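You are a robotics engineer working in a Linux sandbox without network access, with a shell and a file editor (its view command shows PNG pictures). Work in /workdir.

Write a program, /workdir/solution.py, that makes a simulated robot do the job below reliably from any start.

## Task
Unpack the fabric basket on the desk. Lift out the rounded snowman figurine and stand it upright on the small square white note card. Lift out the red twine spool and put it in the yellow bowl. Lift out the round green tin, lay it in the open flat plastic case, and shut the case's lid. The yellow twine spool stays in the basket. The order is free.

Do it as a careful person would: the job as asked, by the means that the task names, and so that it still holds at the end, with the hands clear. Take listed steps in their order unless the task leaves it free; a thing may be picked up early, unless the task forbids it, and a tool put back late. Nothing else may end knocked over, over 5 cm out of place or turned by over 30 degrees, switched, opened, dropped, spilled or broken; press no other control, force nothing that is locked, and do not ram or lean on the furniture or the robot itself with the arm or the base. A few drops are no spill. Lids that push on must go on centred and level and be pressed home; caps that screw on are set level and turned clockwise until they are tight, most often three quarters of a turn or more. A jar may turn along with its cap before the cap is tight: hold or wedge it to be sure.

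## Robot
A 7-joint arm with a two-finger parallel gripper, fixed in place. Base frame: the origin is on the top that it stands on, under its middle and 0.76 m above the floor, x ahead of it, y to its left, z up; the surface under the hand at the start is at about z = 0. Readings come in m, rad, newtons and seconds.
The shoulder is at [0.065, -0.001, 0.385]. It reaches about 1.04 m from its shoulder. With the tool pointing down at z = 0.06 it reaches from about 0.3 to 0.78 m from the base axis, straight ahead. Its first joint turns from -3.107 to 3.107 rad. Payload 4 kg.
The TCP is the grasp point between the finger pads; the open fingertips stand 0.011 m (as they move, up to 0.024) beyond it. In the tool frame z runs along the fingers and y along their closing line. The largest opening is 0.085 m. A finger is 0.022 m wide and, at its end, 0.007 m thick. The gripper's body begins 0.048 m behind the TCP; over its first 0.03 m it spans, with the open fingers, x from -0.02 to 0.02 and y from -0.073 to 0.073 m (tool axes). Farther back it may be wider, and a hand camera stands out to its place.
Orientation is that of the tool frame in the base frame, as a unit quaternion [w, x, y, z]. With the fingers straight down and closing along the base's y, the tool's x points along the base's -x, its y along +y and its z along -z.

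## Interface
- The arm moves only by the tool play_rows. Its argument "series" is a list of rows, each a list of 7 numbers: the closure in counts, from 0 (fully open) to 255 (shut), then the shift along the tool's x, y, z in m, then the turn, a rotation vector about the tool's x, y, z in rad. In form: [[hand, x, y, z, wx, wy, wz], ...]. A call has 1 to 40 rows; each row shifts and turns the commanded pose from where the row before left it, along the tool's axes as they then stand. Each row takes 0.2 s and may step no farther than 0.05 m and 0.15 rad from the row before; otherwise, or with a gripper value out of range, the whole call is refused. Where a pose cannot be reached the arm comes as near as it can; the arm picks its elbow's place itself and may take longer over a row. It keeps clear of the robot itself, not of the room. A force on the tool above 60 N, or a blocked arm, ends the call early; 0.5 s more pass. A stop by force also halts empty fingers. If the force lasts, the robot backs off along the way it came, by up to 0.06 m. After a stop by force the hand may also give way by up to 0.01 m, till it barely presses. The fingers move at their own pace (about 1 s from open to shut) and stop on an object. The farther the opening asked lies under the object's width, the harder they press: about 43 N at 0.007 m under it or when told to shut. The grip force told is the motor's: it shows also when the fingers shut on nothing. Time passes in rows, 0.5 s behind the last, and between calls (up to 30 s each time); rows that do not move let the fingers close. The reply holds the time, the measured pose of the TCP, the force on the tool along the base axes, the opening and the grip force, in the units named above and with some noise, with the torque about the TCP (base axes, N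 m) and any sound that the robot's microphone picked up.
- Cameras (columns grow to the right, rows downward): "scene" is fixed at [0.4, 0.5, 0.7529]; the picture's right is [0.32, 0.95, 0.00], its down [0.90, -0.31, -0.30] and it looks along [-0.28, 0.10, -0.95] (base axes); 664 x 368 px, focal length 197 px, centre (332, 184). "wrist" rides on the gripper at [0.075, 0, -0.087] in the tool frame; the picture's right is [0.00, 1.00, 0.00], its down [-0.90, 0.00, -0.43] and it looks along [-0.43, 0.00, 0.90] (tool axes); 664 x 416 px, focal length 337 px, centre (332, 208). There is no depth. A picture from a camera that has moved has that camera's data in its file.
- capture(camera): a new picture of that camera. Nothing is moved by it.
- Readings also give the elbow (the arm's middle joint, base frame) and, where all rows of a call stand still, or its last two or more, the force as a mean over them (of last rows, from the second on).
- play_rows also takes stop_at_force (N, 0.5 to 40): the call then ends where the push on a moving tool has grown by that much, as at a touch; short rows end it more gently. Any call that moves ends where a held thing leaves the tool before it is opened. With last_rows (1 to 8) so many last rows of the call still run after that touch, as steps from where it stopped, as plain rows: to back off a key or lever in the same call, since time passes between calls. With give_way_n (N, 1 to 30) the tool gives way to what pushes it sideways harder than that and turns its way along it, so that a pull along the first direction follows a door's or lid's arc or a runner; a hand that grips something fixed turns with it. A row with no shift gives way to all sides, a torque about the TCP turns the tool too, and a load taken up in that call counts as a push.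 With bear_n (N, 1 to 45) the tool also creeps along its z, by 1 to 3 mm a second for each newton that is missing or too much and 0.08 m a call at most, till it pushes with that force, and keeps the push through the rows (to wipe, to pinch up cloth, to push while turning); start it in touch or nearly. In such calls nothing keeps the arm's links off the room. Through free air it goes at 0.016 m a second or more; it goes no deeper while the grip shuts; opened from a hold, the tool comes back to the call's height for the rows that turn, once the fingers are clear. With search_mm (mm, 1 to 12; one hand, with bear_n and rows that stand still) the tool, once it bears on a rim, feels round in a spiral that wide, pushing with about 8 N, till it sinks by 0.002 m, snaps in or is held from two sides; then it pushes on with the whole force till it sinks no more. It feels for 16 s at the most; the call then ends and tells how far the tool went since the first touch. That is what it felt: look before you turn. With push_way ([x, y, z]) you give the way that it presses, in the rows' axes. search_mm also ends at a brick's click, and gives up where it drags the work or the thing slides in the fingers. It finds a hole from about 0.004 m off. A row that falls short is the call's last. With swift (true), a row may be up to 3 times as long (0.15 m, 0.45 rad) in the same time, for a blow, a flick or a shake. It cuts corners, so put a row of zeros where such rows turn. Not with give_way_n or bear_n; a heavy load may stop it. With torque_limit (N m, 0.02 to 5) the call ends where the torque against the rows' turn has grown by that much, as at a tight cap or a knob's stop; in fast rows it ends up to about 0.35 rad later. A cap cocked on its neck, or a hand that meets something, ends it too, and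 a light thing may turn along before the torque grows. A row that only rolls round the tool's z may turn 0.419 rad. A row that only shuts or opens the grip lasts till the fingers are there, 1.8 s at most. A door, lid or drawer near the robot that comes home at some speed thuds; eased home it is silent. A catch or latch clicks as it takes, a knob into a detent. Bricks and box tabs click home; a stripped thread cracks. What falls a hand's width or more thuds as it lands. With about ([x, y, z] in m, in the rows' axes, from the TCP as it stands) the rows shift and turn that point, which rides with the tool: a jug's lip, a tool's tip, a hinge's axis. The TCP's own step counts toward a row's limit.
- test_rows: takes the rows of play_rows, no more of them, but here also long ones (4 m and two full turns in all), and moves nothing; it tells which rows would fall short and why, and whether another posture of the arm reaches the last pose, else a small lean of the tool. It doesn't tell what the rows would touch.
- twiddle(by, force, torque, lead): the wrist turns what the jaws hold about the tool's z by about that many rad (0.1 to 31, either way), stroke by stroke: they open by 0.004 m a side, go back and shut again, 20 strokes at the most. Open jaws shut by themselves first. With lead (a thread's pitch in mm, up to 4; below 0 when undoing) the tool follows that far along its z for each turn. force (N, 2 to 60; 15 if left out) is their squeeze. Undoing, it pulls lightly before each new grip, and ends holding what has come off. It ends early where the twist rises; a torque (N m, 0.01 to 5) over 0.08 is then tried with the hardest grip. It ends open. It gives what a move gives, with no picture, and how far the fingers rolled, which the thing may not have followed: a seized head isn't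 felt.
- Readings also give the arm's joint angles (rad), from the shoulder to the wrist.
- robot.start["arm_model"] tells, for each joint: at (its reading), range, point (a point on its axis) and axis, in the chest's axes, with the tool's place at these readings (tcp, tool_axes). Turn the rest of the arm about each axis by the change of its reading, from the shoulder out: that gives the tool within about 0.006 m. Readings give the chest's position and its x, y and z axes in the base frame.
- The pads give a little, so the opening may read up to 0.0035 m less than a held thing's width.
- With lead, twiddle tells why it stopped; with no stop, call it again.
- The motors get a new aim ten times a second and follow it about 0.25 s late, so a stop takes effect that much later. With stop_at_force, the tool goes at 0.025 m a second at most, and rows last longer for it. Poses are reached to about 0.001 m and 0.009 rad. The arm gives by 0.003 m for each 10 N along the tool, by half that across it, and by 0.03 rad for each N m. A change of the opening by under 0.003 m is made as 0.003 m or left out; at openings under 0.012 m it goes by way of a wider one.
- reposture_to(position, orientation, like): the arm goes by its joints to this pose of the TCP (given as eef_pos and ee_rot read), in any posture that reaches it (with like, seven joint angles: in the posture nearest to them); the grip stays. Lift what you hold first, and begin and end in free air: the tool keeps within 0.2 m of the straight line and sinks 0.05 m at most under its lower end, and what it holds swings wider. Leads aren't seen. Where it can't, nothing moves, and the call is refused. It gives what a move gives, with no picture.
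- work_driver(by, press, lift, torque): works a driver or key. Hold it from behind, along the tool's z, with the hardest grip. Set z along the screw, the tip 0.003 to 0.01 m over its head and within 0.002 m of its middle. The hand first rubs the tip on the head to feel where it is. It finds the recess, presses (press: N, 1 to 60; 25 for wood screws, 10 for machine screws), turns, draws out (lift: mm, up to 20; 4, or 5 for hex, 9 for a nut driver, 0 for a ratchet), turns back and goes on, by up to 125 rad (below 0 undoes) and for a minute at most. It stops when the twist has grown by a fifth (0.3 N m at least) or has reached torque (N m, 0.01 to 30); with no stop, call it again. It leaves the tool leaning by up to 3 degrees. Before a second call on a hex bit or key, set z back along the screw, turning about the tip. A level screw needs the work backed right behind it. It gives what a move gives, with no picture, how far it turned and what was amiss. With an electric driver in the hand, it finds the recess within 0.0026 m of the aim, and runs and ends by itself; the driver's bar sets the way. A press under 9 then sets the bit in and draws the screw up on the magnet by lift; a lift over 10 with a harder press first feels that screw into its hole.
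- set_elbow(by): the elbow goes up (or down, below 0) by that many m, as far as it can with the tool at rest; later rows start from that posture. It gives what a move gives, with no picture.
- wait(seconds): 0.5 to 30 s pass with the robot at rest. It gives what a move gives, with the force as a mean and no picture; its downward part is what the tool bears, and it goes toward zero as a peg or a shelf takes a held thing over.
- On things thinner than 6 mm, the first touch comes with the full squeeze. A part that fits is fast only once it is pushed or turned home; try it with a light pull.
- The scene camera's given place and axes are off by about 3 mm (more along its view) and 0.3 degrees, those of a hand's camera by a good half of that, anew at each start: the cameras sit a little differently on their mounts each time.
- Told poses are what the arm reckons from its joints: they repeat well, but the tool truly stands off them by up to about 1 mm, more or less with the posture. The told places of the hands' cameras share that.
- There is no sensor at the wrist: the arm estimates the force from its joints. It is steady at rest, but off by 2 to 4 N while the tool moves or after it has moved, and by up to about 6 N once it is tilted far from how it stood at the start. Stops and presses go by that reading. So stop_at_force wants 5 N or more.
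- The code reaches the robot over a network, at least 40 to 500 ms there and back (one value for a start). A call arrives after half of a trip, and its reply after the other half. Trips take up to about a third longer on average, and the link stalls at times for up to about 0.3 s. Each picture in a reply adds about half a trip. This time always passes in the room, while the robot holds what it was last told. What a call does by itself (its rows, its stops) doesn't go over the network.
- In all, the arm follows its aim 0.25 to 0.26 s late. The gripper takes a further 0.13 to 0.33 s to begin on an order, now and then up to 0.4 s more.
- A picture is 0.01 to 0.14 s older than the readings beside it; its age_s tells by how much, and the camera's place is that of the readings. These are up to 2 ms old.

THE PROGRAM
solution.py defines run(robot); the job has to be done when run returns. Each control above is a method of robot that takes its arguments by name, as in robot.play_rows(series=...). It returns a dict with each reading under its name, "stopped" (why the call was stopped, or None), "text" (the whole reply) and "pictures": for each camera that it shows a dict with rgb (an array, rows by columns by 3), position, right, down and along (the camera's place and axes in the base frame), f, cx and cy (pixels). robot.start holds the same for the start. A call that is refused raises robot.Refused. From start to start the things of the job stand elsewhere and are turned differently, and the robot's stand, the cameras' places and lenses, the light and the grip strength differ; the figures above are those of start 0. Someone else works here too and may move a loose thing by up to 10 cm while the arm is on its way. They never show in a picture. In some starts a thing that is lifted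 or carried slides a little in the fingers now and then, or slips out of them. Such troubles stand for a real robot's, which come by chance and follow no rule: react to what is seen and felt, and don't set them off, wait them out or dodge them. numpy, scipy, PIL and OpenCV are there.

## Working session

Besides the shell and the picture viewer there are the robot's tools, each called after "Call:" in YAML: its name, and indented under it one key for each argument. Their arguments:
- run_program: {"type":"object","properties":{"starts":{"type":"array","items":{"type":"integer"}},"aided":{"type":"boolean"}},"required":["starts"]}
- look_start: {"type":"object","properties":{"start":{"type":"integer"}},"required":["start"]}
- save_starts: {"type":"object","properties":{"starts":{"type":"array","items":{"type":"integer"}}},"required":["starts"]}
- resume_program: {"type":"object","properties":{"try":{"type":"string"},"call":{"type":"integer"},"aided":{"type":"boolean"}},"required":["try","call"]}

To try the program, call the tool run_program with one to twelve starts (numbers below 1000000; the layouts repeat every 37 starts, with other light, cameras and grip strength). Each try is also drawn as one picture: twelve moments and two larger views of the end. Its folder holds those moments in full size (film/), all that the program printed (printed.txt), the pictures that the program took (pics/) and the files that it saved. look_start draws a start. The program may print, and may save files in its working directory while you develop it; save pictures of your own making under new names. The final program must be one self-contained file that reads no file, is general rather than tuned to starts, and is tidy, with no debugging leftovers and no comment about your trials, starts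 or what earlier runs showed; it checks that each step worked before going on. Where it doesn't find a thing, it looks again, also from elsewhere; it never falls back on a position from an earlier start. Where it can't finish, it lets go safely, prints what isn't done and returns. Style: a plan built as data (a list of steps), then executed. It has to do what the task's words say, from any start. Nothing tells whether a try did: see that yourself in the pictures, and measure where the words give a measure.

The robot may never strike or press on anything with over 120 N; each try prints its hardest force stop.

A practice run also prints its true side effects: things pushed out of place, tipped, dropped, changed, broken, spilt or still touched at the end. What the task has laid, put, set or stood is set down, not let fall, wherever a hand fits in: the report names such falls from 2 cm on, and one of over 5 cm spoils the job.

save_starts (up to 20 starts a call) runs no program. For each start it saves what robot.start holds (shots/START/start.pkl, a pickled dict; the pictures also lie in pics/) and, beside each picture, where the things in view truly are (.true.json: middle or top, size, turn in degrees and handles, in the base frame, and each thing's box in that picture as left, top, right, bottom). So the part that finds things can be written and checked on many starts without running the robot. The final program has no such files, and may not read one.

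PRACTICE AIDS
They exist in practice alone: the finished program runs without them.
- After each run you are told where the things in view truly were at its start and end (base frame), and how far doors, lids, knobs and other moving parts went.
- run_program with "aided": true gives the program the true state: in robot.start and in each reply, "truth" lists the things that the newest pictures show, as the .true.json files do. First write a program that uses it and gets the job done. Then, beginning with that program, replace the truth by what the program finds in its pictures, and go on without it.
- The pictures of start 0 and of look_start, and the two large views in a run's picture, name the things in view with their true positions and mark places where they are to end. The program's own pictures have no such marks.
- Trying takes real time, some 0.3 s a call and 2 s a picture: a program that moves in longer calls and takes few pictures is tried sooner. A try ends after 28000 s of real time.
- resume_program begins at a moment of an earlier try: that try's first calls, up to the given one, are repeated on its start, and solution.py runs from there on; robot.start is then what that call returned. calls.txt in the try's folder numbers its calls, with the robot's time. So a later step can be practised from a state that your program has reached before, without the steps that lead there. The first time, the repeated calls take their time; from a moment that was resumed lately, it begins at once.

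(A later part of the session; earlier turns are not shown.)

```bash
cd /workdir; ls; wc -l src/*; cat mk.sh; cat src/a_geom.py src/b_shapes.py
```

```text
dev
mk.sh
pics
runs
shots
solution.py
src
start0
tools
view
  205 src/a_geom.py
  346 src/b_shapes.py
  175 src/c_see.py
  121 src/d_arm.py
  540 src/e_job.py
 1387 total
#!/bin/bash
# mk.sh dev|final
cd /workdir
python3 - "$1" <<'P'
import glob,sys
s='\n\n'.join(open(f).read().rstrip('\n')+'\n' for f in sorted(glob.glob('src/[a-z]_*.py')))
if sys.argv[1]=='dev': s+=open('dev/spy.py').read()+open('dev/devrun.py').read()
open('solution.py','w').write(s); compile(s,'s','exec'); print(len(s.split('\n')),'lines')
P
"""Unpack the fabric basket: snowman onto the card, red spool into the bowl, tin into the case, lid shut."""
from dataclasses import dataclass, field, replace
from functools import lru_cache
from itertools import product

import cv2
import numpy as np
from scipy.spatial.transform import Rotation

deg = np.radians
UP = np.array([0.0, 0.0, 1.0])
SHOULDER = np.array([0.065, 0.0, 0.385])
WRIST_BACK = 0.31
WRIST_RANGE = (0.25, 0.72)
ROLL_RANGE = 2.9
CAMERA_AT = np.array([0.075, 0.0, -0.087])
CAMERA_TILT = np.arctan2(0.43, 0.903)
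FULL_OPEN = 0.085


class Trouble(Exception):
    """A step did not come out as it should."""


class Slip(Trouble):
    """The load left the fingers."""

    def __init__(self, thing):
        super().__init__(f"the {thing.name} slipped out of the fingers")
        self.thing = thing


# ---------------------------------------------------------------- geometry

def heading(angle):
    return np.stack([np.cos(angle), np.sin(angle), np.zeros_like(angle)], axis=-1)


def bearing(vector):
    return float(np.arctan2(vector[1], vector[0]))


def wrap(angle):
    return (angle + np.pi) % (2 * np.pi) - np.pi


def level(point, z):
    return np.array([point[0], point[1], z])


def apart(a, b):
    return float(np.hypot(a[0] - b[0], a[1] - b[1]))


def azimuth(point):
    return bearing(point - SHOULDER)


def unit(vector):
    return vector / np.linalg.norm(vector, axis=-1, keepdims=True)


def turns(count):
    return np.linspace(0, 2 * np.pi, count, endpoint=False)


def swings(step):
    """Turns all round in steps of so many degrees, the smallest first."""
    return deg(sorted(range(-180, 180, step), key=abs))


def square(half, step, heights=(0.0,)):
    ticks = np.arange(-round(half / step), round(half / step) + 1) * step
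    return np.stack(np.meshgrid(ticks, ticks, heights, indexing="ij"), axis=-1).reshape(-1, 3)


def line(a, b, step=0.009):
    return np.linspace(a, b, int(np.linalg.norm(np.subtract(b, a)) / step) + 2)


def circle(centre, axis, radius, count=24):
    """Points of a circle about the axis, and the tangents there."""
    first = unit(np.cross(axis, np.eye(3)[np.argmin(np.abs(axis))]))
    spokes = heading(turns(count))[:, :2] @ [first, np.cross(axis, first)]
    return centre + radius * spokes, np.cross(axis, spokes)


def stroke(a, b, count):
    """Points of a straight edge, and the tangents there."""
    return np.linspace(a, b, count), np.tile(unit(b - a), (count, 1))


def rectangle(centre, yaw, length, width, corner, count):
    """The four sides, counter-clockwise, without their corners."""
    sides = []
    for quarter in range(4):
        out, half = (length / 2, width / 2 - corner) if quarter % 2 == 0 else (width / 2, length / 2 - corner)
        middle, way = centre + out * heading(yaw + quarter * np.pi / 2), heading(yaw + (quarter + 1) * np.pi / 2)
        sides.append(stroke(middle - half * way, middle + half * way, count))
    return sides


@dataclass(frozen=True)
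class Pose:
    """The tool's pose. Yaw points to the camera's side; a positive pitch swings the fingers that way."""
    at: np.ndarray
    yaw: float
    pitch: float = 0.0

    @property
    def axes(self):
        c, s, upright, lean = np.cos(self.yaw), np.sin(self.yaw), np.cos(self.pitch), np.sin(self.pitch)
        return np.array([[c * upright, s, c * lean], [s * upright, -c, s * lean], [lean, 0.0, -upright]])

    @property
    def roll(self):
        return wrap(self.yaw - azimuth(self.at))

    @property
    def eye(self):
        return self.place(CAMERA_AT)

    @property
    def wrist(self):
        return self.at - WRIST_BACK * self.axes[:, 2]

    @property
    def in_reach(self):
        stretch = np.linalg.norm(self.wrist - SHOULDER)
        return (WRIST_RANGE[0] < stretch < WRIST_RANGE[1] and apart(self.wrist, SHOULDER) > 0.2
                and abs(self.roll) < ROLL_RANGE)

    def shifted(self, by):
        return replace(self, at=self.at + by)

    def raised(self, z):
        return replace(self, at=level(self.at, z))

    def backed(self, by):
        return self.shifted(-by * self.axes[:, 2])

    def backed_to(self, z):
        return self.backed((z - self.at[2]) / np.cos(self.pitch))

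    def place(self, points):
        return self.at + points @ self.axes.T

    def towards(self, other, part):
        turn = other.roll - self.roll + wrap(azimuth(other.at) - azimuth(self.at))
        return Pose(self.at + part * (other.at - self.at), self.yaw + part * turn,
                    self.pitch + part * (other.pitch - self.pitch))


def between(a, b, step, turn=0.13):
    swing = abs(a.towards(b, 1.0).yaw - a.yaw) + abs(b.pitch - a.pitch)
    count = max(1, int(np.ceil(max(np.linalg.norm(b.at - a.at) / step, swing / turn))))
    return [a.towards(b, (i + 1) / count) for i in range(count)]


def viewpoint(eye, yaw, slant=0.0):
    """The pose that puts the hand's camera at eye, looking down, or slanted towards the fingers."""
    pose = Pose(np.zeros(3), yaw, CAMERA_TILT - slant)
    return pose.shifted(eye - pose.eye)


def trace(poses, step=0.025):
    return [pose for a, b in zip(poses, poses[1:]) for pose in between(a, b, step)]


@lru_cache(maxsize=None)
def finger_points(width):
    """The outline of the finger on the tool's +y side at this opening, in tool axes."""
    sine = 0.641 - (FULL_OPEN - width) / 0.114
    tip, half = 0.011 + 0.057 * (np.sqrt(1 - sine ** 2) - 0.7675), width / 2
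    outline = [(0.011, half, tip - 0.038), (0.011, half, tip), (0.011, half + 0.008, tip),
               (0.011, half + 0.014, tip - 0.036), (0.0135, half + 0.028, tip - 0.045),
               (0.0135, half + 0.031, tip - 0.051), (0.0135, 0.0625 + 0.07 * width, -0.063 - 0.29 * width),
               (0.02, 0.04, -0.1)]
    edges = [*zip(outline, outline[1:]), ((0.02, half + 0.015, tip - 0.045), (0.02, 0.012, -0.05))]
    side = np.vstack([line(a, b) for a, b in edges])
    return np.vstack([side, side * (-1, 1, 1)])


@lru_cache(maxsize=None)
def hand_points(width):
    """The outline of fingers, camera and wrist, in tool axes."""
    camera = [(0.04, 0.015, -0.115), (0.062, 0.016, -0.09), (0.088, 0.016, -0.078), (0.1, 0.016, -0.104)]
    housing = [((0.085, 0.047, -0.142), end)
               for end in ((0.03, 0.047, -0.142), (0.085, 0.0, -0.142), (0.085, 0.047, -0.178))]
    side = np.vstack([finger_points(width)] + [line(a, b) for a, b in [*zip(camera, camera[1:]), *housing]])
    wrist = [heading(turns(24)) * (0.056 if back < 0.16 else 0.048) - UP * back
             for back in np.arange(0.084, 0.36, 0.025)]
    return np.vstack([side, side * (1, -1, 1), *wrist])


def clearance(poses, points, obstacles):
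    """The least gap between the obstacles and points that ride with the tool through the poses."""
    placed = np.vstack([pose.place(points) for pose in poses])
    return min([obstacle.gaps(placed).min() for obstacle in obstacles], default=1.0)


def corner_gap(beside, above):
    return np.where(beside > 0, np.hypot(beside, np.maximum(above, 0)), np.maximum(beside, above))


# ---------------------------------------------------------------- what things look like, and the room they take

@dataclass(frozen=True)
class Mark:
    """Points where a picture should show a cue, give or take the play: an edge along the tangents, or a colour."""
    cue: str
    points: np.ndarray
    tangents: np.ndarray = None
    weight: float = 1.0
    play: float = 0.0


@dataclass(frozen=True)
class Grain:
    """How a shape is searched for: in tiles, by steps within them, and the scores from which it counts as seen."""
    tile: float
    step: float
    sure: float
    sure_in_part: float = 0.45


@dataclass(frozen=True)
class Basket:
    """At: the middle of its rim."""
    at: np.ndarray
    yaw: float
    name, grain = "basket", Grain(0.2, 0.0125, 0.33)
    HALF = np.array([0.114, 0.097])
    POWER = 3.3
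    DEPTH = 0.159

    @property
    def floor(self):
        return self.at[2] - self.DEPTH

    @property
    def axes(self):
        return heading(self.yaw + np.array([0, np.pi / 2]))

    def guesses(self, ground):
        return [Basket(level(ground, self.DEPTH + stack), deg(yaw))
                for stack in (0.01, 0.04) for yaw in range(0, 180, 30)]

    def variants(self, step):
        return [replace(self, yaw=self.yaw + way * step / 0.06) for way in (0, -1, 1)]

    def marks(self, eye):
        spokes = heading(turns(48) + 0.06)[:, :2]
        spokes = spokes / np.linalg.norm(spokes, self.POWER, axis=1, keepdims=True)
        marks = []
        for wall in (-0.002, 0.002):
            points = self.at + spokes * (self.HALF + wall) @ self.axes
            tangents = unit(np.roll(points, -1, axis=0) - np.roll(points, 1, axis=0))
            marks += [Mark("edge", points[part], tangents[part], play=0.0015) for part in np.split(np.arange(48), 3)]
        return marks

    def outside(self, points):
        """How far the points lie outside the rim, seen from above."""
        parts = np.abs((points - self.at) @ self.axes.T) / self.HALF + 1e-6
        size = np.linalg.norm(parts, self.POWER, axis=-1, keepdims=True)
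        return (size[..., 0] - 1) / np.linalg.norm((parts / size) ** (self.POWER - 1) / self.HALF, axis=-1)

    def gaps(self, points):
        out, height = self.outside(points), points[:, 2] - self.floor
        lining = np.interp(height, [0, 0.035, 0.07, 0.12, self.DEPTH], [-0.016, -0.003, 0.001, 0.001, -0.002])
        return corner_gap(np.maximum(lining - out, out - 0.012), height - self.DEPTH)


@dataclass(frozen=True)
class Card:
    at: np.ndarray
    yaw: float
    name, grain = "note card", Grain(0.15, 0.005, 0.5)
    LENGTH, WIDTH = 0.065, 0.045

    @property
    def seat(self):
        return self.at

    def bears(self, thing):
        return thing.upright and apart(thing.at, self.at) < 0.012

    def guesses(self, ground):
        return [Card(level(ground, 0.0), deg(yaw)) for yaw in range(0, 180, 15)]

    def variants(self, step):
        return [replace(self, yaw=self.yaw + way * step / 0.025) for way in (0, -1, 1)]

    def marks(self, eye):
        sides = rectangle(self.at, self.yaw, self.LENGTH, self.WIDTH, 0.003, 10)
        face = self.at + square(1, 0.5)[:, :2] * (0.022, 0.012) @ heading(self.yaw + np.array([0, np.pi / 2]))
        return [Mark("paler", *side) for side in sides] + [Mark("blank", face, weight=1.5)]


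@dataclass(frozen=True)
class Case:
    """At: the middle of its foot. Yaw points from the hinge to the catch. Lid: how far it is open, if known."""
    at: np.ndarray
    yaw: float
    lid: float = None
    name, grain = "case", Grain(0.2, 0.0125, 0.33)
    LENGTH, WIDTH, HEIGHT, CORNER = 0.33, 0.22, 0.05, 0.025
    HINGE_Z, LID_LENGTH, LID_REACH, LID_HALF = 0.052, 0.338, 0.2275, 0.006

    @property
    def front(self):
        return heading(self.yaw)

    @property
    def along(self):
        return heading(self.yaw + np.pi / 2)

    @property
    def hinge(self):
        return self.at - self.front * (self.WIDTH / 2 + 0.001) + UP * self.HINGE_Z

    @property
    def seat(self):
        return self.at + 0.012 * self.front + 0.016 * UP

    def bears(self, thing):
        offsets = np.abs([self.along, self.front] @ (thing.at - self.at)) + thing.kind.radius
        return (offsets < (self.LENGTH / 2, self.WIDTH / 2)).all() and thing.outline()[:, 2].max() < self.HEIGHT

    def guesses(self, ground):
        return [Case(level(ground, 0.0), deg(yaw)) for yaw in range(0, 180, 10)]

    def lid_axes(self, angle):
        """The way from the hinge to the lid's free edge, and the normal of its outer face."""
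        return self.front * np.cos(angle) + UP * np.sin(angle), UP * np.cos(angle) - self.front * np.sin(angle)

    def variants(self, step):
        turned = [replace(self, yaw=self.yaw + way * step / 0.15) for way in (0, -1, 1)]
        if self.lid is None:
            return turned
        return turned + [replace(self, lid=max(0.0, self.lid + way * step / 0.1)) for way in (-1, 1)]

    def marks(self, eye):
        rim = rectangle(self.at + UP * self.HEIGHT, self.yaw, self.WIDTH, self.LENGTH, self.CORNER, 14)
        foot = rectangle(self.at + UP * 0.003, self.yaw, 0.21, 0.322, self.CORNER, 6)
        marks = [Mark("edge", *side) for side in rim] + [Mark("edge", *map(np.vstack, zip(*foot)))]
        return marks if self.lid is None else marks + self.lid_marks()

    def lid_marks(self):
        out, half = self.lid_axes(self.lid)[0], self.along * self.LID_LENGTH / 2
        sides = [stroke(self.hinge + end + out * 0.03, self.hinge + end + out * 0.2, 12) for end in (half, -half)]
        free = self.hinge + out * self.LID_REACH
        return [Mark("edge", *edge, 0.7) for edge in (*sides, stroke(free - 0.85 * half, free + 0.85 * half, 20))]

    def gaps(self, points):
        out, normal = self.lid_axes(self.lid)
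        local = (points - self.hinge - out * self.LID_REACH / 2) @ np.column_stack([self.along, out, normal])
        beyond = np.abs(local) - (self.LID_LENGTH / 2, self.LID_REACH / 2, self.LID_HALF)
        lid = np.linalg.norm(np.maximum(beyond, 0), axis=1) + np.minimum(beyond.max(axis=1), 0)
        local = (points - self.at) @ np.column_stack([self.along, self.front])
        wall = np.abs((np.abs(local) - (self.LENGTH / 2, self.WIDTH / 2)).max(axis=1)) - 0.003
        return np.minimum(lid, corner_gap(wall, points[:, 2] - self.HEIGHT))


@dataclass(frozen=True)
class Hold:
    """A way to take a thing: how high above what it rests on, how wide it is there, how far the jaws open for it."""
    height: float
    width: float
    opening: float
    yaws: tuple = tuple(turns(120))


@dataclass(frozen=True)
class Kind:
    """A round thing, by heights along its axis and radii."""
    name: str
    radius: float
    height: float
    balls: tuple = ()
    drums: tuple = ()
    rings: tuple = ()
    paint: tuple = ()
    hold: Hold = None
    may_lie: bool = False

    def girth(self, heights):
        radii = [np.sqrt(np.maximum(r ** 2 - (heights - z) ** 2, 0)) for z, r in self.balls]
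        radii += [r * ((heights > low) & (heights < high)) for low, high, r in self.drums]
        return np.max([np.zeros_like(heights), *radii], axis=0)


SNOWMAN = Kind("snowman", 0.03, 0.144,
               balls=((0.0305, 0.0282), (0.074, 0.025), (0.111, 0.02)),
               drums=((0.0, 0.004, 0.02), (0.091, 0.093, 0.019), (0.125, 0.1275, 0.0205), (0.1275, 0.145, 0.0125)),
               paint=(("brown", 0.04, 0.0268), ("brown", 0.092, 0.0192),
                      ("grey", 0.145, 0.008), ("grey", 0.1275, 0.017)),
               hold=Hold(0.11, 0.041, 0.064))
RED_SPOOL = Kind("red spool", 0.024, 0.062,
                 drums=((0.0, 0.063, 0.0115), (0.007, 0.0565, 0.0243)),
                 paint=(("red", 0.0565, 0.018), ("red", 0.03, 0.0245)),
                 hold=Hold(0.042, 0.047, 0.067), may_lie=True)
YELLOW_SPOOL = replace(RED_SPOOL, name="yellow spool", may_lie=False,
                       paint=(("yellow", 0.0565, 0.018), ("yellow", 0.03, 0.0245)))
TIN = Kind("tin", 0.0345, 0.024,
           drums=((0.0, 0.017, 0.0335), (0.017, 0.024, 0.0345)), rings=((0.024, 0.023),),
           paint=(("green", 0.024, 0.0318), ("green", 0.02, 0.0347), ("white", 0.024, 0.019)),
           hold=Hold(0.024, 0.068, 0.082))
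BOWL = Kind("bowl", 0.06, 0.051, rings=((0.052, 0.0583),),
            paint=(("yellow", 0.045, 0.051), ("yellow", 0.03, 0.042)))


@dataclass(frozen=True)
class Thing:
    """At: the middle of its foot."""
    kind: Kind
    at: np.ndarray
    axis: np.ndarray = field(default_factory=UP.copy)
    grain = Grain(0.048, 0.004, 0.36)

    @property
    def name(self):
        return self.kind.name

    @property
    def upright(self):
        return self.axis[2] > 0.9

    def holds(self):
        return [self.kind.hold]

    def station(self, z):
        return self.at + self.axis * z

    def settled(self, ground):
        return replace(self, at=ground, axis=UP)

    def into(self, pose):
        """The same thing, told in the tool's axes."""
        return replace(self, at=(self.at - pose.at) @ pose.axes, axis=self.axis @ pose.axes)

    def out_of(self, pose):
        return replace(self, at=pose.place(self.at), axis=pose.axes @ self.axis)

    def guesses(self, ground):
        lying = [Toppled(self.kind, ground, heading(deg(yaw))) for yaw in range(0, 180, 30) if self.kind.may_lie]
        return [Thing(self.kind, ground), *lying]

    def variants(self, step):
        return [self]

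    def shown(self, points, eye):
        """Which of the points the thing itself does not hide from the eye."""
        steps = np.arange(0.002, self.kind.height + 0.02, 0.003)[:, None, None]
        way = points + steps * unit(eye - points) - self.at
        heights = way @ self.axis
        radii = np.sqrt(np.maximum((way ** 2).sum(axis=-1) - heights ** 2, 0))
        return (radii > self.kind.girth(heights) - 0.0002).all(axis=0)

    def marks(self, eye):
        kind, marks = self.kind, []
        edges = [circle(self.station(z), unit(eye - self.station(z)), r) for z, r in kind.balls]
        edges += [circle(self.station(z), self.axis, r) for z, r in kind.rings]
        for low, high, r in kind.drums:
            edges += [circle(self.station(z), self.axis, r) for z in (low, high)]
            side = unit(np.cross(self.axis, eye - self.at) + 1e-9) * r
            edges += [stroke(self.station(low) + way * side, self.station(high) + way * side, 5) for way in (-1, 1)]
        for points, tangents in edges:
            seen = self.shown(points, eye)
            share = (np.linalg.norm(np.cross(tangents, unit(eye - points)), axis=1) * seen)[1:]
            length = share @ np.linalg.norm(np.diff(points, axis=0), axis=1)
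            if seen.sum() > 2 and length > 0.01:
                marks.append(Mark("edge", points[seen], tangents[seen], length))
        total = sum(mark.weight for mark in marks)
        patches = {}
        for colour, z, r in self.kind.paint:
            points = circle(self.station(z), self.axis, r, 16)[0]
            patches.setdefault(colour, []).extend(points[self.shown(points, eye)])
        return marks + [Mark(colour, np.array(points), None, 0.5 * total / len(patches))
                        for colour, points in patches.items() if len(points) > 2]

    def outline(self):
        heights = np.linspace(0.001, self.kind.height - 0.001, 13)
        radii = self.kind.girth(heights)
        return np.vstack([circle(self.station(z), self.axis, r, 16)[0] for z, r in zip(heights, radii)])

    def gaps(self, points):
        offsets = points - self.station(0.0)
        heights, radii = offsets @ self.axis, np.linalg.norm(np.cross(offsets, self.axis), axis=1)
        return corner_gap(radii - self.kind.radius, np.maximum(heights - self.kind.height, -heights))


@dataclass(frozen=True)
class Toppled(Thing):
    """A spool on its side. At: the point that it lies on, under its middle."""
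    up: np.ndarray = field(default_factory=UP.copy)

    HALF_LENGTH, BELLY, END = 0.0255, 0.0233, 0.0205

    def holds(self):
        """Across its axis, or by its ends."""
        yaws = bearing(self.axis) + deg([side + play for side in (0, 180) for play in range(-15, 16, 3)])
        return [Hold(1.5 * self.kind.radius, width, width + 0.015, tuple(yaws + turn))
                for width, turn in ((self.kind.hold.width, 0.0), (self.kind.height, np.pi / 2))]

    def station(self, z):
        return self.at + self.up * self.kind.radius + self.axis * (z - self.kind.height / 2)

    def settled(self, ground):
        return Toppled(self.kind, ground, heading(bearing(self.axis)))

    def into(self, pose):
        return replace(super().into(pose), up=self.up @ pose.axes)

    def out_of(self, pose):
        return replace(super().out_of(pose), up=pose.axes @ self.up)

    def variants(self, step):
        return [replace(self, axis=heading(bearing(self.axis) + way * step / 0.02)) for way in (0, -1, 1)]

    def marks(self, eye):
        """The twine's colour, and its outline against paler surroundings."""
        middle, marks = self.station(self.kind.height / 2), []
        side = unit(np.cross(eye - middle, self.axis))
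        top = np.cross(self.axis, side)
        for way in (1, -1):
            along, out = way * self.axis, way * side
            end = middle + self.HALF_LENGTH * along
            flank = np.linspace(-0.018 * along, 0.018 * along, 8) + middle + self.BELLY * out
            arc = heading(np.linspace(0.6, np.pi - 0.6, 8))[:, :2] @ [out, top * np.sign(along @ (end - eye))]
            marks += [Mark("paler", points, unit(np.gradient(points, axis=0)), play=0.001)
                      for points in (flank, end + self.END * arc)]
        face = middle + 0.015 * top + square(0.016, 0.008)[:, :2] @ [self.axis, side]
        return [*marks, Mark(self.kind.paint[0][0], face, weight=2.0)]


@dataclass(frozen=True)
class Bowl(Thing):
    grain = Grain(0.2, 0.008, 0.33, 0.58)

    @property
    def seat(self):
        return self.at + 0.008 * UP

    def bears(self, thing):
        return apart(thing.station(thing.kind.height / 2), self.at) < 0.035

    def guesses(self, ground):
        return [replace(self, at=level(ground, 0.0))]
```

```bash
cd /workdir; cat src/c_see.py
```

```text
# ---------------------------------------------------------------- finding things in pictures

WAYS = 16
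UNSEEN = 0.15


def ramp(values, low, high):
    return np.clip((values - low) / (high - low), 0, 1)


def blurred(image, sigma):
    return cv2.GaussianBlur(image, (0, 0), sigma)


def slopes(image):
    return (cv2.Sobel(image, cv2.CV_32F, *way, scale=0.125) for way in ((1, 0), (0, 1)))


class View:
    """One picture, read as maps of cues between 0 and 1. What the given outlines cover counts as unseen."""

    def __init__(self, picture, covers=()):
        self.eye = np.array(picture["position"], dtype=float)
        self.axes = np.column_stack([picture[name] for name in ("right", "down", "along")])
        self.focal, self.centre = picture["f"], np.array([picture["cx"], picture["cy"]]) - 0.5
        self.logs = np.log(blurred(picture["rgb"].astype(np.float32), 0.7) + 8)
        self.blind = np.zeros(self.logs.shape[:2], np.uint8)
        for points in covers:
            pixels = self.project(points[(points - self.eye) @ self.axes[:, 2] > 0.01])
            cv2.fillConvexPoly(self.blind, cv2.convexHull(pixels.round().astype(np.int32)), 1)
        self.blind = cv2.dilate(self.blind, np.ones((9, 9), np.uint8))
        self.blind[[0, 1, -2, -1]] = self.blind[:, [0, 1, -2, -1]] = 1
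        self.maps = {}

    def project(self, points):
        return self.pixels((points - self.eye) @ self.axes)

    def pixels(self, local):
        return self.centre + self.focal * local[..., :2] / np.maximum(local[..., 2:], 1e-3)

    def sees(self, points):
        column, row = np.clip(self.project(points).round(), 0, np.array(self.blind.shape[::-1]) - 1).astype(int).T
        return self.blind[row, column] == 0

    def cue(self, name):
        """The cue's maps: one for a colour, one for each direction of an edge."""
        red, green, blue = cv2.split(self.logs)
        warm, yellow, light = red - green, green - blue, (red + green + blue) / 3
        ways = [(np.float32(np.cos(angle)), np.float32(np.sin(angle))) for angle in turns(WAYS)]
        if name == "edge":
            gx, gy = slopes(cv2.merge([light, warm, yellow]))
            scale = 2.5 * blurred(np.sqrt((gx ** 2 + gy ** 2).sum(axis=2)), 2.5) + 0.012
            across = [np.sqrt(((c * gy - s * gx) ** 2).sum(axis=2)) for c, s in ways[:WAYS // 2]]
            return (ramp((across[i] - across[i - WAYS // 4]) / scale, 0, 1) for i in range(WAYS // 2))
        if name == "paler":
            gx, gy = slopes(blurred(yellow + warm, 0.8))
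            scale = 2.0 * blurred(np.hypot(gx, gy), 2.5) + 0.004
            return (ramp((c * gy - s * gx - np.abs(c * gx + s * gy)) / scale, 0, 1) for c, s in ways)
        colours = {
            "red": lambda: ramp(warm - yellow / 2, 0.3, 0.5),
            "brown": lambda: ramp(warm - yellow / 2, 0.1, 0.25),
            "green": lambda: ramp(np.minimum(-warm, yellow), 0.03, 0.15),
            "yellow": lambda: ramp(yellow - warm, 0.35, 0.6),
            "grey": lambda: ramp(np.hypot(warm, yellow), 0.3, 0.15),
            "glare": lambda: ramp(blurred(blue, 1.0) - np.percentile(green, 99), -0.12, -0.05),
            "white": lambda: ramp(np.hypot(warm, yellow), 0.35, 0.2) * ramp(light - blurred(light, 15), -0.25, -0.05),
        }
        if name == "blank":
            return [colours["white"]() * ramp(blurred(np.hypot(*slopes(light)), 2.0), 0.025, 0.01)]
        return [colours[name]()]

    def layers(self, name, slack):
        """The cue's maps in one tall picture of bytes, widened so that a mark may be off by slack pixels."""
        if (name, 0) not in self.maps:
            self.maps[name, 0] = np.vstack([(255 * np.where(self.blind, UNSEEN, m)).astype(np.uint8)
                                            for m in self.cue(name)])
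        if (name, slack) not in self.maps:
            disc = cv2.getStructuringElement(cv2.MORPH_ELLIPSE, (2 * slack + 1, 2 * slack + 1))
            self.maps[name, slack] = blurred(cv2.dilate(self.maps[name, 0], disc), 0.5 * slack)
        return self.maps[name, slack]

    def match(self, marks, shifts, step):
        """How well the marks show at each shift: a geometric mean, so that every mark has to."""
        rows, columns = self.blind.shape
        moves, total = (self.axes.T @ shifts.T).astype(np.float32)[..., None], 0.0
        for mark in marks:
            local = (mark.points - self.eye) @ self.axes
            play = 0.0 if mark.tangents is None else mark.play + 0.6 * step
            slack = min(4, int(play * self.focal / max(local[:, 2].mean(), 0.05) + 0.3))
            layers = self.layers(mark.cue, slack)
            x, y, z = moves + local.T[:, None].astype(np.float32)
            scale = np.float32(self.focal) / np.maximum(z, 1e-3)
            u = np.clip(x * scale + np.float32(self.centre[0]), 0, columns - 1)
            v = np.clip(y * scale + np.float32(self.centre[1]), 0, rows - 1)
            if mark.tangents is not None:
                du, dv = (self.project(mark.points + 1e-3 * mark.tangents) - self.pixels(local)).T
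                layer = np.round(np.arctan2(dv, du) * WAYS / (2 * np.pi)) % (len(layers) // rows)
                v += rows * layer.astype(np.float32)
            values = cv2.remap(layers, u, v, cv2.INTER_LINEAR).mean(axis=1) / 255
            total = total + mark.weight * np.log(values + 0.05)
        return np.exp(total / sum(mark.weight for mark in marks)) - 0.05


@dataclass(frozen=True, order=True)
class Fit:
    score: float
    shape: object = field(compare=False)

    @property
    def sure(self):
        return self.score >= self.shape.grain.sure


def best_shift(shape, views, shifts, step):
    scores = np.mean([view.match(shape.marks(view.eye), shifts, step) for view in views], axis=0)
    return Fit(float(scores.max()), replace(shape, at=shape.at + shifts[scores.argmax()]))


def refine(shape, views, step=0.003, height_too=False):
    """The best fit near the shape, by ever finer shifts and turns."""
    while True:
        shifts = square(2 * step, step, (0.0, -3 * step, 3 * step) if height_too else (0.0,))
        fit = max(best_shift(variant, views, shifts, step) for variant in shape.variants(step))
        if step < 0.0006:
            return fit
        shape, step = fit.shape, 0.6 * step


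def candidates(shape, views, centre, radius, ground):
    """The best few fits of such a shape within about the radius of the centre. Ground tells what it would stand on."""
    grain = shape.grain
    spots = [ground(centre + shift) for shift in square(radius, grain.tile)
             if np.linalg.norm(shift) < radius + 0.7 * grain.tile]
    shifts = square(min(radius, grain.tile / 2), grain.step)
    rough = [best_shift(guess, views, shifts, grain.step) for spot in spots for guess in shape.guesses(spot)]
    starts = []
    for fit in sorted(rough, reverse=True):
        if len(starts) < 5 and sum(apart(fit.shape.at, other.at) < 2.5 * grain.step for other in starts) < 2:
            starts.append(fit.shape)
    return [refine(start, views, 0.6 * grain.step, isinstance(shape, Basket)) for start in starts]


def search(shape, views, centre, radius, ground):
    return max(candidates(shape, views, centre, radius, ground))


def glimpsed(shape, view):
    """Whether the part of the shape that is in sight shows at its place."""
    marks = []
    for mark in shape.marks(view.eye):
        seen = view.sees(mark.points)
        if seen.sum() > 2:
            tangents = None if mark.tangents is None else mark.tangents[seen]
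            marks.append(replace(mark, points=mark.points[seen], tangents=tangents, weight=mark.weight * seen.mean()))
    return bool(marks) and view.match(marks, square(0.004, 0.001), 0.002).max() >= shape.grain.sure_in_part


def glare(views, spots):
    """How washed out the desk is round each spot, from 0 to 1."""
    patch = [Mark("glare", square(0.03, 0.01))]
    return np.mean([view.match(patch, np.array(spots), 0.0) for view in views], axis=0)


def with_lid(case, views, before):
    """The case with its hinge's side and its lid's angle. The side stays as it was before, if that is known."""
    def shows(option):
        return sum(view.match(option.lid_marks(), square(0.003, 0.0015), 0.002).max() for view in views)

    yaws = [case.yaw, case.yaw + np.pi]
    if before is not None:
        yaws = [min(yaws, key=lambda yaw: abs(wrap(yaw - before.yaw)))]
    options = [Case(case.at, yaw, deg(lid)) for yaw in yaws for lid in range(0 if before else 20, 92, 2)]
    return refine(max(options, key=shows), views[-1:], 0.002).shape
```

```bash
cd /workdir; cat src/d_arm.py; sed -n 1,250p src/e_job.py
```

```text
# ---------------------------------------------------------------- moving the arm

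TRAVEL_Z = 0.35
LIGHT_TOUCH = 7


class Arm:
    """The robot's controls in terms of poses. Every move is checked for arrival and for a lost load."""

    def __init__(self, robot):
        self.robot = robot
        self.state = robot.start
        self.opening = FULL_OPEN
        self.load = None
        self.clicks = 0
        self.eye_shift, self.centre_shift = np.zeros(3), np.zeros(2)

    @property
    def at(self):
        return np.array(self.state["eef_pos"], dtype=float)

    @property
    def axes(self):
        return Rotation.from_quat(np.roll(self.state["ee_rot"], -1)).as_matrix()

    @property
    def pose(self):
        _, y, z = self.axes.T
        yaw = bearing(y) + np.pi / 2
        return Pose(self.at, yaw, float(np.arctan2(z @ heading(yaw), -z[2])))

    @property
    def width(self):
        return self.state["grip_width"]

    @property
    def closure(self):
        return int(round((FULL_OPEN - self.opening) / FULL_OPEN * 255))

    def load_points(self):
        return self.load.outline() if self.load else np.zeros((0, 3))

    def unload(self):
        """The load where it is now, which from here on no longer counts as held."""
        thing, self.load = self.load.out_of(self.pose), None
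        return thing

    def play(self, rows, **options):
        self.state = self.robot.play_rows(series=rows, **options)
        self.clicks += "click" in self.state["text"]
        if self.load and ("left the tool" in self.state["text"] or self.width < 0.01):
            raise Slip(self.unload())

    def feel(self, poses, step, force):
        """Goes through the poses, and tells whether a touch of that force ended the move."""
        path = trace([self.pose, *poses], step)
        for first in range(0, len(path), 40):
            at, axes, rows = self.at, self.axes, []
            for pose in path[first:first + 40]:
                shift, turn = axes.T @ (pose.at - at), Rotation.from_matrix(axes.T @ pose.axes).as_rotvec()
                shift *= 0.049 / max(np.linalg.norm(shift), 0.049)
                turn *= 0.149 / max(np.linalg.norm(turn), 0.149)
                rows.append([self.closure, *shift.tolist(), *turn.tolist()])
                at, axes = at + axes @ shift, axes @ Rotation.from_rotvec(turn).as_matrix()
            self.play(rows, **({"stop_at_force": force} if force else {}))
            if "out of reach" in self.state["text"] and np.linalg.norm(self.at - at) > 0.004:
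                raise Trouble("a pose was out of the arm's reach")
            if self.state["stopped"]:
                return True
        return False

    def move(self, *poses, step=0.04, guard=None):
        if self.feel(poses, step, guard) or np.linalg.norm(self.at - poses[-1].at) > 0.006:
            raise Trouble("the hand met something on its way")

    def jaws(self, opening):
        self.opening = opening
        self.play([[self.closure, 0, 0, 0, 0, 0, 0]])

    def rise(self):
        """Straight up to the height of travel, or as near to it as the arm reaches."""
        ladder = [self.pose.raised(z) for z in np.arange(TRAVEL_Z, self.at[2] + 0.005, -0.01)]
        top = next((pose for pose in ladder if np.linalg.norm(pose.wrist - SHOULDER) < WRIST_RANGE[1]), None)
        if top:
            self.move(top)

    def travel(self, pose):
        """Takes the empty hand to a pose high above the desk. It goes by the joints, so the elbow stays up."""
        self.rise()
        quaternion = np.roll(Rotation.from_matrix(pose.axes).as_quat(), 1)
        like = [azimuth(pose.wrist), 0.3, 0.0, 1.5, 0.0, 1.3, float(pose.roll)]
        try:
            self.state = self.robot.reposture_to(position=pose.at.tolist(), orientation=quaternion.tolist(), like=like)
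        except self.robot.Refused:
            self.move(pose)
        if np.linalg.norm(self.at - pose.at) > 0.006:
            raise Trouble("the arm did not get to where it was sent")

    def picture(self, taken=None):
        """A picture of the hand's camera, with the outlines of the fingers that show in it."""
        taken = taken or self.robot.capture(camera="wrist")
        finger = finger_points(round(self.width, 3))
        parts = [self.pose.place(part * (1, side, 1)) for side in (-1, 1)
                 for part in (finger[finger[:, 2] > -0.03], finger[finger[:, 2] < -0.02])]
        return {**taken["pictures"]["wrist"], "fingers": parts}

    def view(self, picture, *covers):
        """The picture, with the error of the camera's mount taken out."""
        eye = picture["position"] + self.eye_shift @ [picture["right"], picture["down"], picture["along"]]
        cx, cy = self.centre_shift + (picture["cx"], picture["cy"])
        return View({**picture, "position": eye, "cx": cx, "cy": cy}, [*picture["fingers"], *covers])

    def look(self):
        covers = [self.pose.place(self.load_points())] if self.load else []
        return self.view(self.picture(), *covers)

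    def correct_camera(self, view, error, distance):
        """Takes out an error of things seen at that distance: partly as a shift of the mount, partly as a tilt."""
        local = error @ view.axes
        self.eye_shift -= local * (0.6, 0.6, 1.0)
        self.centre_shift += 0.4 * local[:2] * view.focal / distance
# ---------------------------------------------------------------- keeping track of the desk

EYE_Z = 0.47
WORK_AREA = (np.array([0.4, 0.0, 0.0]), 0.5)

BASKET, CARD, CASE, YELLOW_BOWL = Basket(UP, 0.0), Card(UP, 0.0), Case(UP, 0.0), Bowl(BOWL, UP)
PACKED = [Thing(kind, UP) for kind in (TIN, RED_SPOOL, YELLOW_SPOOL, SNOWMAN)]


@dataclass(frozen=True)
class Lead:
    spot: np.ndarray
    yaw: float = None
    height: float = EYE_Z


def lidless(shape):
    return replace(shape, lid=None) if isinstance(shape, Case) else shape


def packed_fit(thing, basket, view):
    return search(thing, [view], basket.at, 0.085, lambda point: level(point, max(basket.floor, 0.0)))


def contents(basket, view, things):
    """Those of the things that the view shows in the basket."""
    fits = [packed_fit(thing, basket, view) for thing in things]
    return [fit.shape for fit in fits if fit.sure and basket.outside(fit.shape.at) < 0]


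def promise(fit, views):
    """How much a fit looks like the basket, counting what shows in it."""
    return fit.score + np.mean([max(packed_fit(thing, fit.shape, view) for view in views).score for thing in PACKED])


class Desk:
    """Finds things with the cameras, and remembers where each was last seen in this run."""

    def __init__(self, arm):
        self.arm = arm
        self.seen = {}
        start = arm.robot.start
        self.overview = [View(start["pictures"]["scene"]), arm.view(arm.picture(start))]

    @property
    def basket(self):
        return self.seen[BASKET.name]

    def note(self, shape):
        self.seen[shape.name] = shape
        return shape

    def note_released(self, thing):
        self.note(thing.settled(self.ground(thing.at)))

    def obstacles(self, *but):
        return [shape for name, shape in self.seen.items() if name not in (CARD.name, *but)]

    def ground(self, point):
        """The point of the basket's floor, of the bowl, of the case or of the desk that lies under this one."""
        basket, bowl, case = (self.seen.get(shape.name) for shape in (BASKET, YELLOW_BOWL, CASE))
        if basket and basket.outside(point) < 0.02:
            return level(point, basket.floor)
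        if bowl and apart(point, bowl.at) < BOWL.radius:
            return level(point, bowl.seat[2])
        if case and (np.abs([case.along, case.front] @ (point - case.at)) < (case.LENGTH / 2, case.WIDTH / 2)).all():
            return level(point, case.seat[2])
        return level(point, 0.0)

    def search(self, shape, view, centre, radius):
        return search(shape, [view], centre, radius, self.ground)

    def look_down(self, spot, yaw=None, height=EYE_Z):
        """A view from above the spot, with the wrist on the basket's side. None if the hand cannot get there."""
        if yaw is None:
            basket = self.seen.get(BASKET.name)
            outward = basket and apart(spot, basket.at) > 0.1
            yaw = bearing(spot - basket.at) if outward else azimuth(spot) + np.pi / 2
        slant = 0.0 if height == EYE_Z else deg(15)
        for turn in swings(20)[:11]:
            pose = viewpoint(level(spot, height), yaw + turn, slant)
            high = pose.raised(max(pose.at[2], TRAVEL_Z))
            if (pose.in_reach and high.in_reach
                    and clearance([pose, *trace([high, pose])], hand_points(FULL_OPEN), self.obstacles()) > 0.02):
                self.arm.travel(high)
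                if pose.at[2] < TRAVEL_Z:
                    self.arm.move(pose, guard=LIGHT_TOUCH)
                return self.arm.look()
        return None

    def leads(self, shape):
        """Where to look from: where it was last seen, where the overview hints at, into glare, and then all round."""
        if shape.name in self.seen:
            yield Lead(self.seen[shape.name].at)
        if shape is BASKET:
            hints = candidates(shape, self.overview, *WORK_AREA, self.ground)
            yield Lead(max(hints, key=lambda fit: promise(fit, self.overview)).shape.at)
            yield from (Lead(SHOULDER + 0.42 * heading(turn)) for turn in deg([0, 30, -30, 60, -60]))
            return
        centre = self.basket.at
        hint = search(shape, self.overview, centre, 0.4, self.ground)
        yield Lead(self.within_sight(hint))
        if shape is CARD:
            yield from self.glare_leads()
        for turn in swings(45):
            yield Lead(centre + 0.22 * heading(bearing(hint.shape.at - centre) + turn))

    def glare_leads(self):
        """Close views of washed-out patches of desk. A picture filled with bright desk is exposed less."""
        spots = [spot for spot in level(self.basket.at, 0.0) + square(0.33, 0.03)
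                 if 0.2 < apart(spot, self.basket.at) < 0.33 and self.ground(spot)[2] == 0]
        shine = glare(self.overview, spots)
        while shine.max() > 0.3:
            patch = [apart(other, spots[shine.argmax()]) < 0.1 for other in spots]
            spot = np.average(spots, axis=0, weights=shine ** 4 * patch)
            for height, turn in product((0.28, 0.22), deg([0, -80, 80])):
                yield Lead(spot, bearing(spot - self.basket.at) + turn, height)
            shine[[apart(other, spot) < 0.12 for other in spots]] = 0

    def within_sight(self, fit):
        """The spot over a fit, drawn towards the basket where the fit is too doubtful to send the hand far out."""
        offset = level(fit.shape.at - self.basket.at, 0.0)
        farthest = np.interp(fit.score / fit.shape.grain.sure, (0.75, 1.0), (0.24, 0.38))
        return self.basket.at + offset * min(1.0, farthest / np.linalg.norm(offset))

    def sightings(self, shape):
        """Looks for the shape from one spot after another, and from above it once it shows."""
        for lead in self.leads(shape):
            spot = lead.spot
            for _ in range(3):
                view = self.look_down(spot, lead.yaw, lead.height)
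                if view is None:
                    break
                fit = self.search(shape, view, spot, 0.64 * lead.height)
                closer = fit.shape.at if shape is BASKET else self.within_sight(fit)
                near = apart(closer, spot) < (0.05 if lead.height == EYE_Z else 0.15)
                if fit.sure and near:
                    yield fit.shape, view
                if fit.score < 0.85 * shape.grain.sure or near:
                    break
                spot = closer

    def locate(self, shape):
        """The first sighting of the shape. A basket counts only with things in it."""
        for found, view in self.sightings(shape):
            if shape is CASE:
                return self.note(with_lid(found, view, self.seen.get(CASE.name)))
            if shape is not BASKET or len(contents(found, view, PACKED)) > 1:
                return self.note(found)
        raise Trouble(f"the {shape.name} was not found")

    def survey_basket(self):
        """Finds the basket and its things. Opposite views and the bowl on the desk tell the camera's error."""
        self.seen.clear()
        middle = self.locate(BASKET).at
        yaw, out = azimuth(middle) + np.pi / 2, heading(azimuth(middle))
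        pictures = []
        for spot, turn in ((middle + 0.09 * out, 0.0), (middle, 0.0), (middle, np.pi)):
            self.arm.travel(viewpoint(level(spot, EYE_Z), yaw + turn))
            pictures.append(self.arm.picture())
        aside, above, opposite = map(self.arm.view, pictures)
        things = contents(self.basket, above, PACKED)
        if len(things) < 2:
            raise Trouble("the basket's things were not seen")
        things = [refine(thing, [aside, above], height_too=True).shape for thing in things]
        errors = [(refine(thing, [above]).shape.at - refine(thing, [opposite]).shape.at) / 2 for thing in things]
        self.arm.correct_camera(above, np.median(errors, axis=0), EYE_Z - things[0].at[2])
        views = [self.arm.view(picture) for picture in pictures]
        bowl = search(YELLOW_BOWL, views, middle, 0.3, self.ground)
        if bowl.sure:
            self.arm.correct_camera(above, refine(bowl.shape, views, height_too=True).shape.at * UP, EYE_Z)
            views = [self.arm.view(picture) for picture in pictures]
        floor = self.note(refine(self.basket, views, height_too=True).shape).floor
        for thing in things:
            self.note(refine(replace(thing, at=level(thing.at, floor)), views).shape)
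        scene = View(self.arm.robot.capture(camera="scene")["pictures"]["scene"])
        self.overview = [scene, self.overview[1], *views[1:]]

    def confirm(self, shape, view, radius=0.11):
        """Where the view shows the shape now, or None. A faint match counts only where it was seen before."""
        old = self.seen[shape.name]
        here = refine(lidless(old), [view])
        if not here.sure:
            elsewhere = self.search(shape, view, old.at, radius)
            if apart(elsewhere.shape.at, old.at) < radius + 0.04:
                here = max(here, elsewhere)
        if not here.sure and (here.score < 0.7 * shape.grain.sure or apart(here.shape.at, old.at) > 0.005):
            return None
        new = here.shape
        if isinstance(old, Case):
            new = Case(new.at, old.yaw + wrap(2 * (new.yaw - old.yaw)) / 2, old.lid)
        if isinstance(old, Basket):
            new = replace(new, at=level(new.at, old.at[2]))
        return self.note(new)

    def find_thing(self, kind):
        """Takes a fresh look at the thing. In the basket, that goes for the basket and its other things too."""
        packed = [thing for thing in PACKED
                  if thing.name not in self.seen or self.basket.outside(self.seen[thing.name].at) < 0.02]
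        if any(thing.kind is kind for thing in packed):
            for yaw in azimuth(self.basket.at) + deg([-90, 90]):
                view = self.look_down(self.basket.at, yaw)
                if view and self.confirm(BASKET, view):
                    found = {thing.name: self.note(thing) for thing in contents(self.basket, view, packed)}
                    if kind.name in found:
                        return found[kind.name]
        return self.locate(Thing(kind, UP))


# ---------------------------------------------------------------- planning grips and ways

def plan_grasp(thing, obstacles, failed):
    """The grasp that keeps hand and thing farthest from everything on the way in and out, unlike the failed ones."""
    outline = thing.outline()

    def room(grasp, hold, step):
        way = [grasp.backed(by) for by in np.arange(0.0, 0.19, step)]
        hand, load = hand_points(hold.opening), (outline - grasp.at) @ grasp.axes
        return min(0.011, clearance(way, hand, obstacles), clearance(way[1:], load, obstacles) + 0.003)

    def merit(grasp, hold, step):
        alike = sum(np.exp(-(wrap(grasp.yaw - old.yaw) / 0.3) ** 2 - ((grasp.pitch - old.pitch) / 0.1) ** 2)
                    for old in failed if apart(old.at, grasp.at) < 0.01)
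        return room(grasp, hold, step) - 0.004 * abs(grasp.pitch) - 0.001 * abs(grasp.roll) - 0.005 * alike

    options = [(Pose(thing.at + UP * hold.height, wrap(yaw), pitch), hold)
               for hold in thing.holds() for yaw, pitch in product(hold.yaws, deg(range(-20, 17, 4)))]
    options = [(grasp, hold) for grasp, hold in options if grasp.in_reach and grasp.backed_to(TRAVEL_Z).in_reach]
    likely = sorted(options, key=lambda option: -merit(*option, 0.045))[:60]
    best = max(likely, key=lambda option: merit(*option, 0.008), default=None)
    if best is None or room(*best, 0.008) < -0.002:
        raise Trouble(f"there is no room to take hold of the {thing.name}")
    return best


def plan_way(start, goal, load, obstacles):
    """A way to the goal that keeps hand and load clear: up as little as needed, across, and down."""
    points = np.vstack([hand_points(load.kind.hold.opening), load.outline()])
    for z in np.arange(max(start.at[2], goal.at[2]), 0.42, 0.02):
        way = [start.raised(z), goal.raised(z)]
        poses = [*way, *trace(way)]
        if all(pose.in_reach for pose in poses) and clearance(poses, points, obstacles) > 0.022:
            return [*way, goal]
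    return None


def plan_overlook(start, view, load, place, desk):
    """The way to a pose on the basket's side of the place, from which the camera sees it past the load."""
    marks = np.vstack([mark.points for mark in lidless(place).marks(view.eye)])
    marks = np.vstack([marks + shift for shift in square(0.02, 0.02)[::2]])
```

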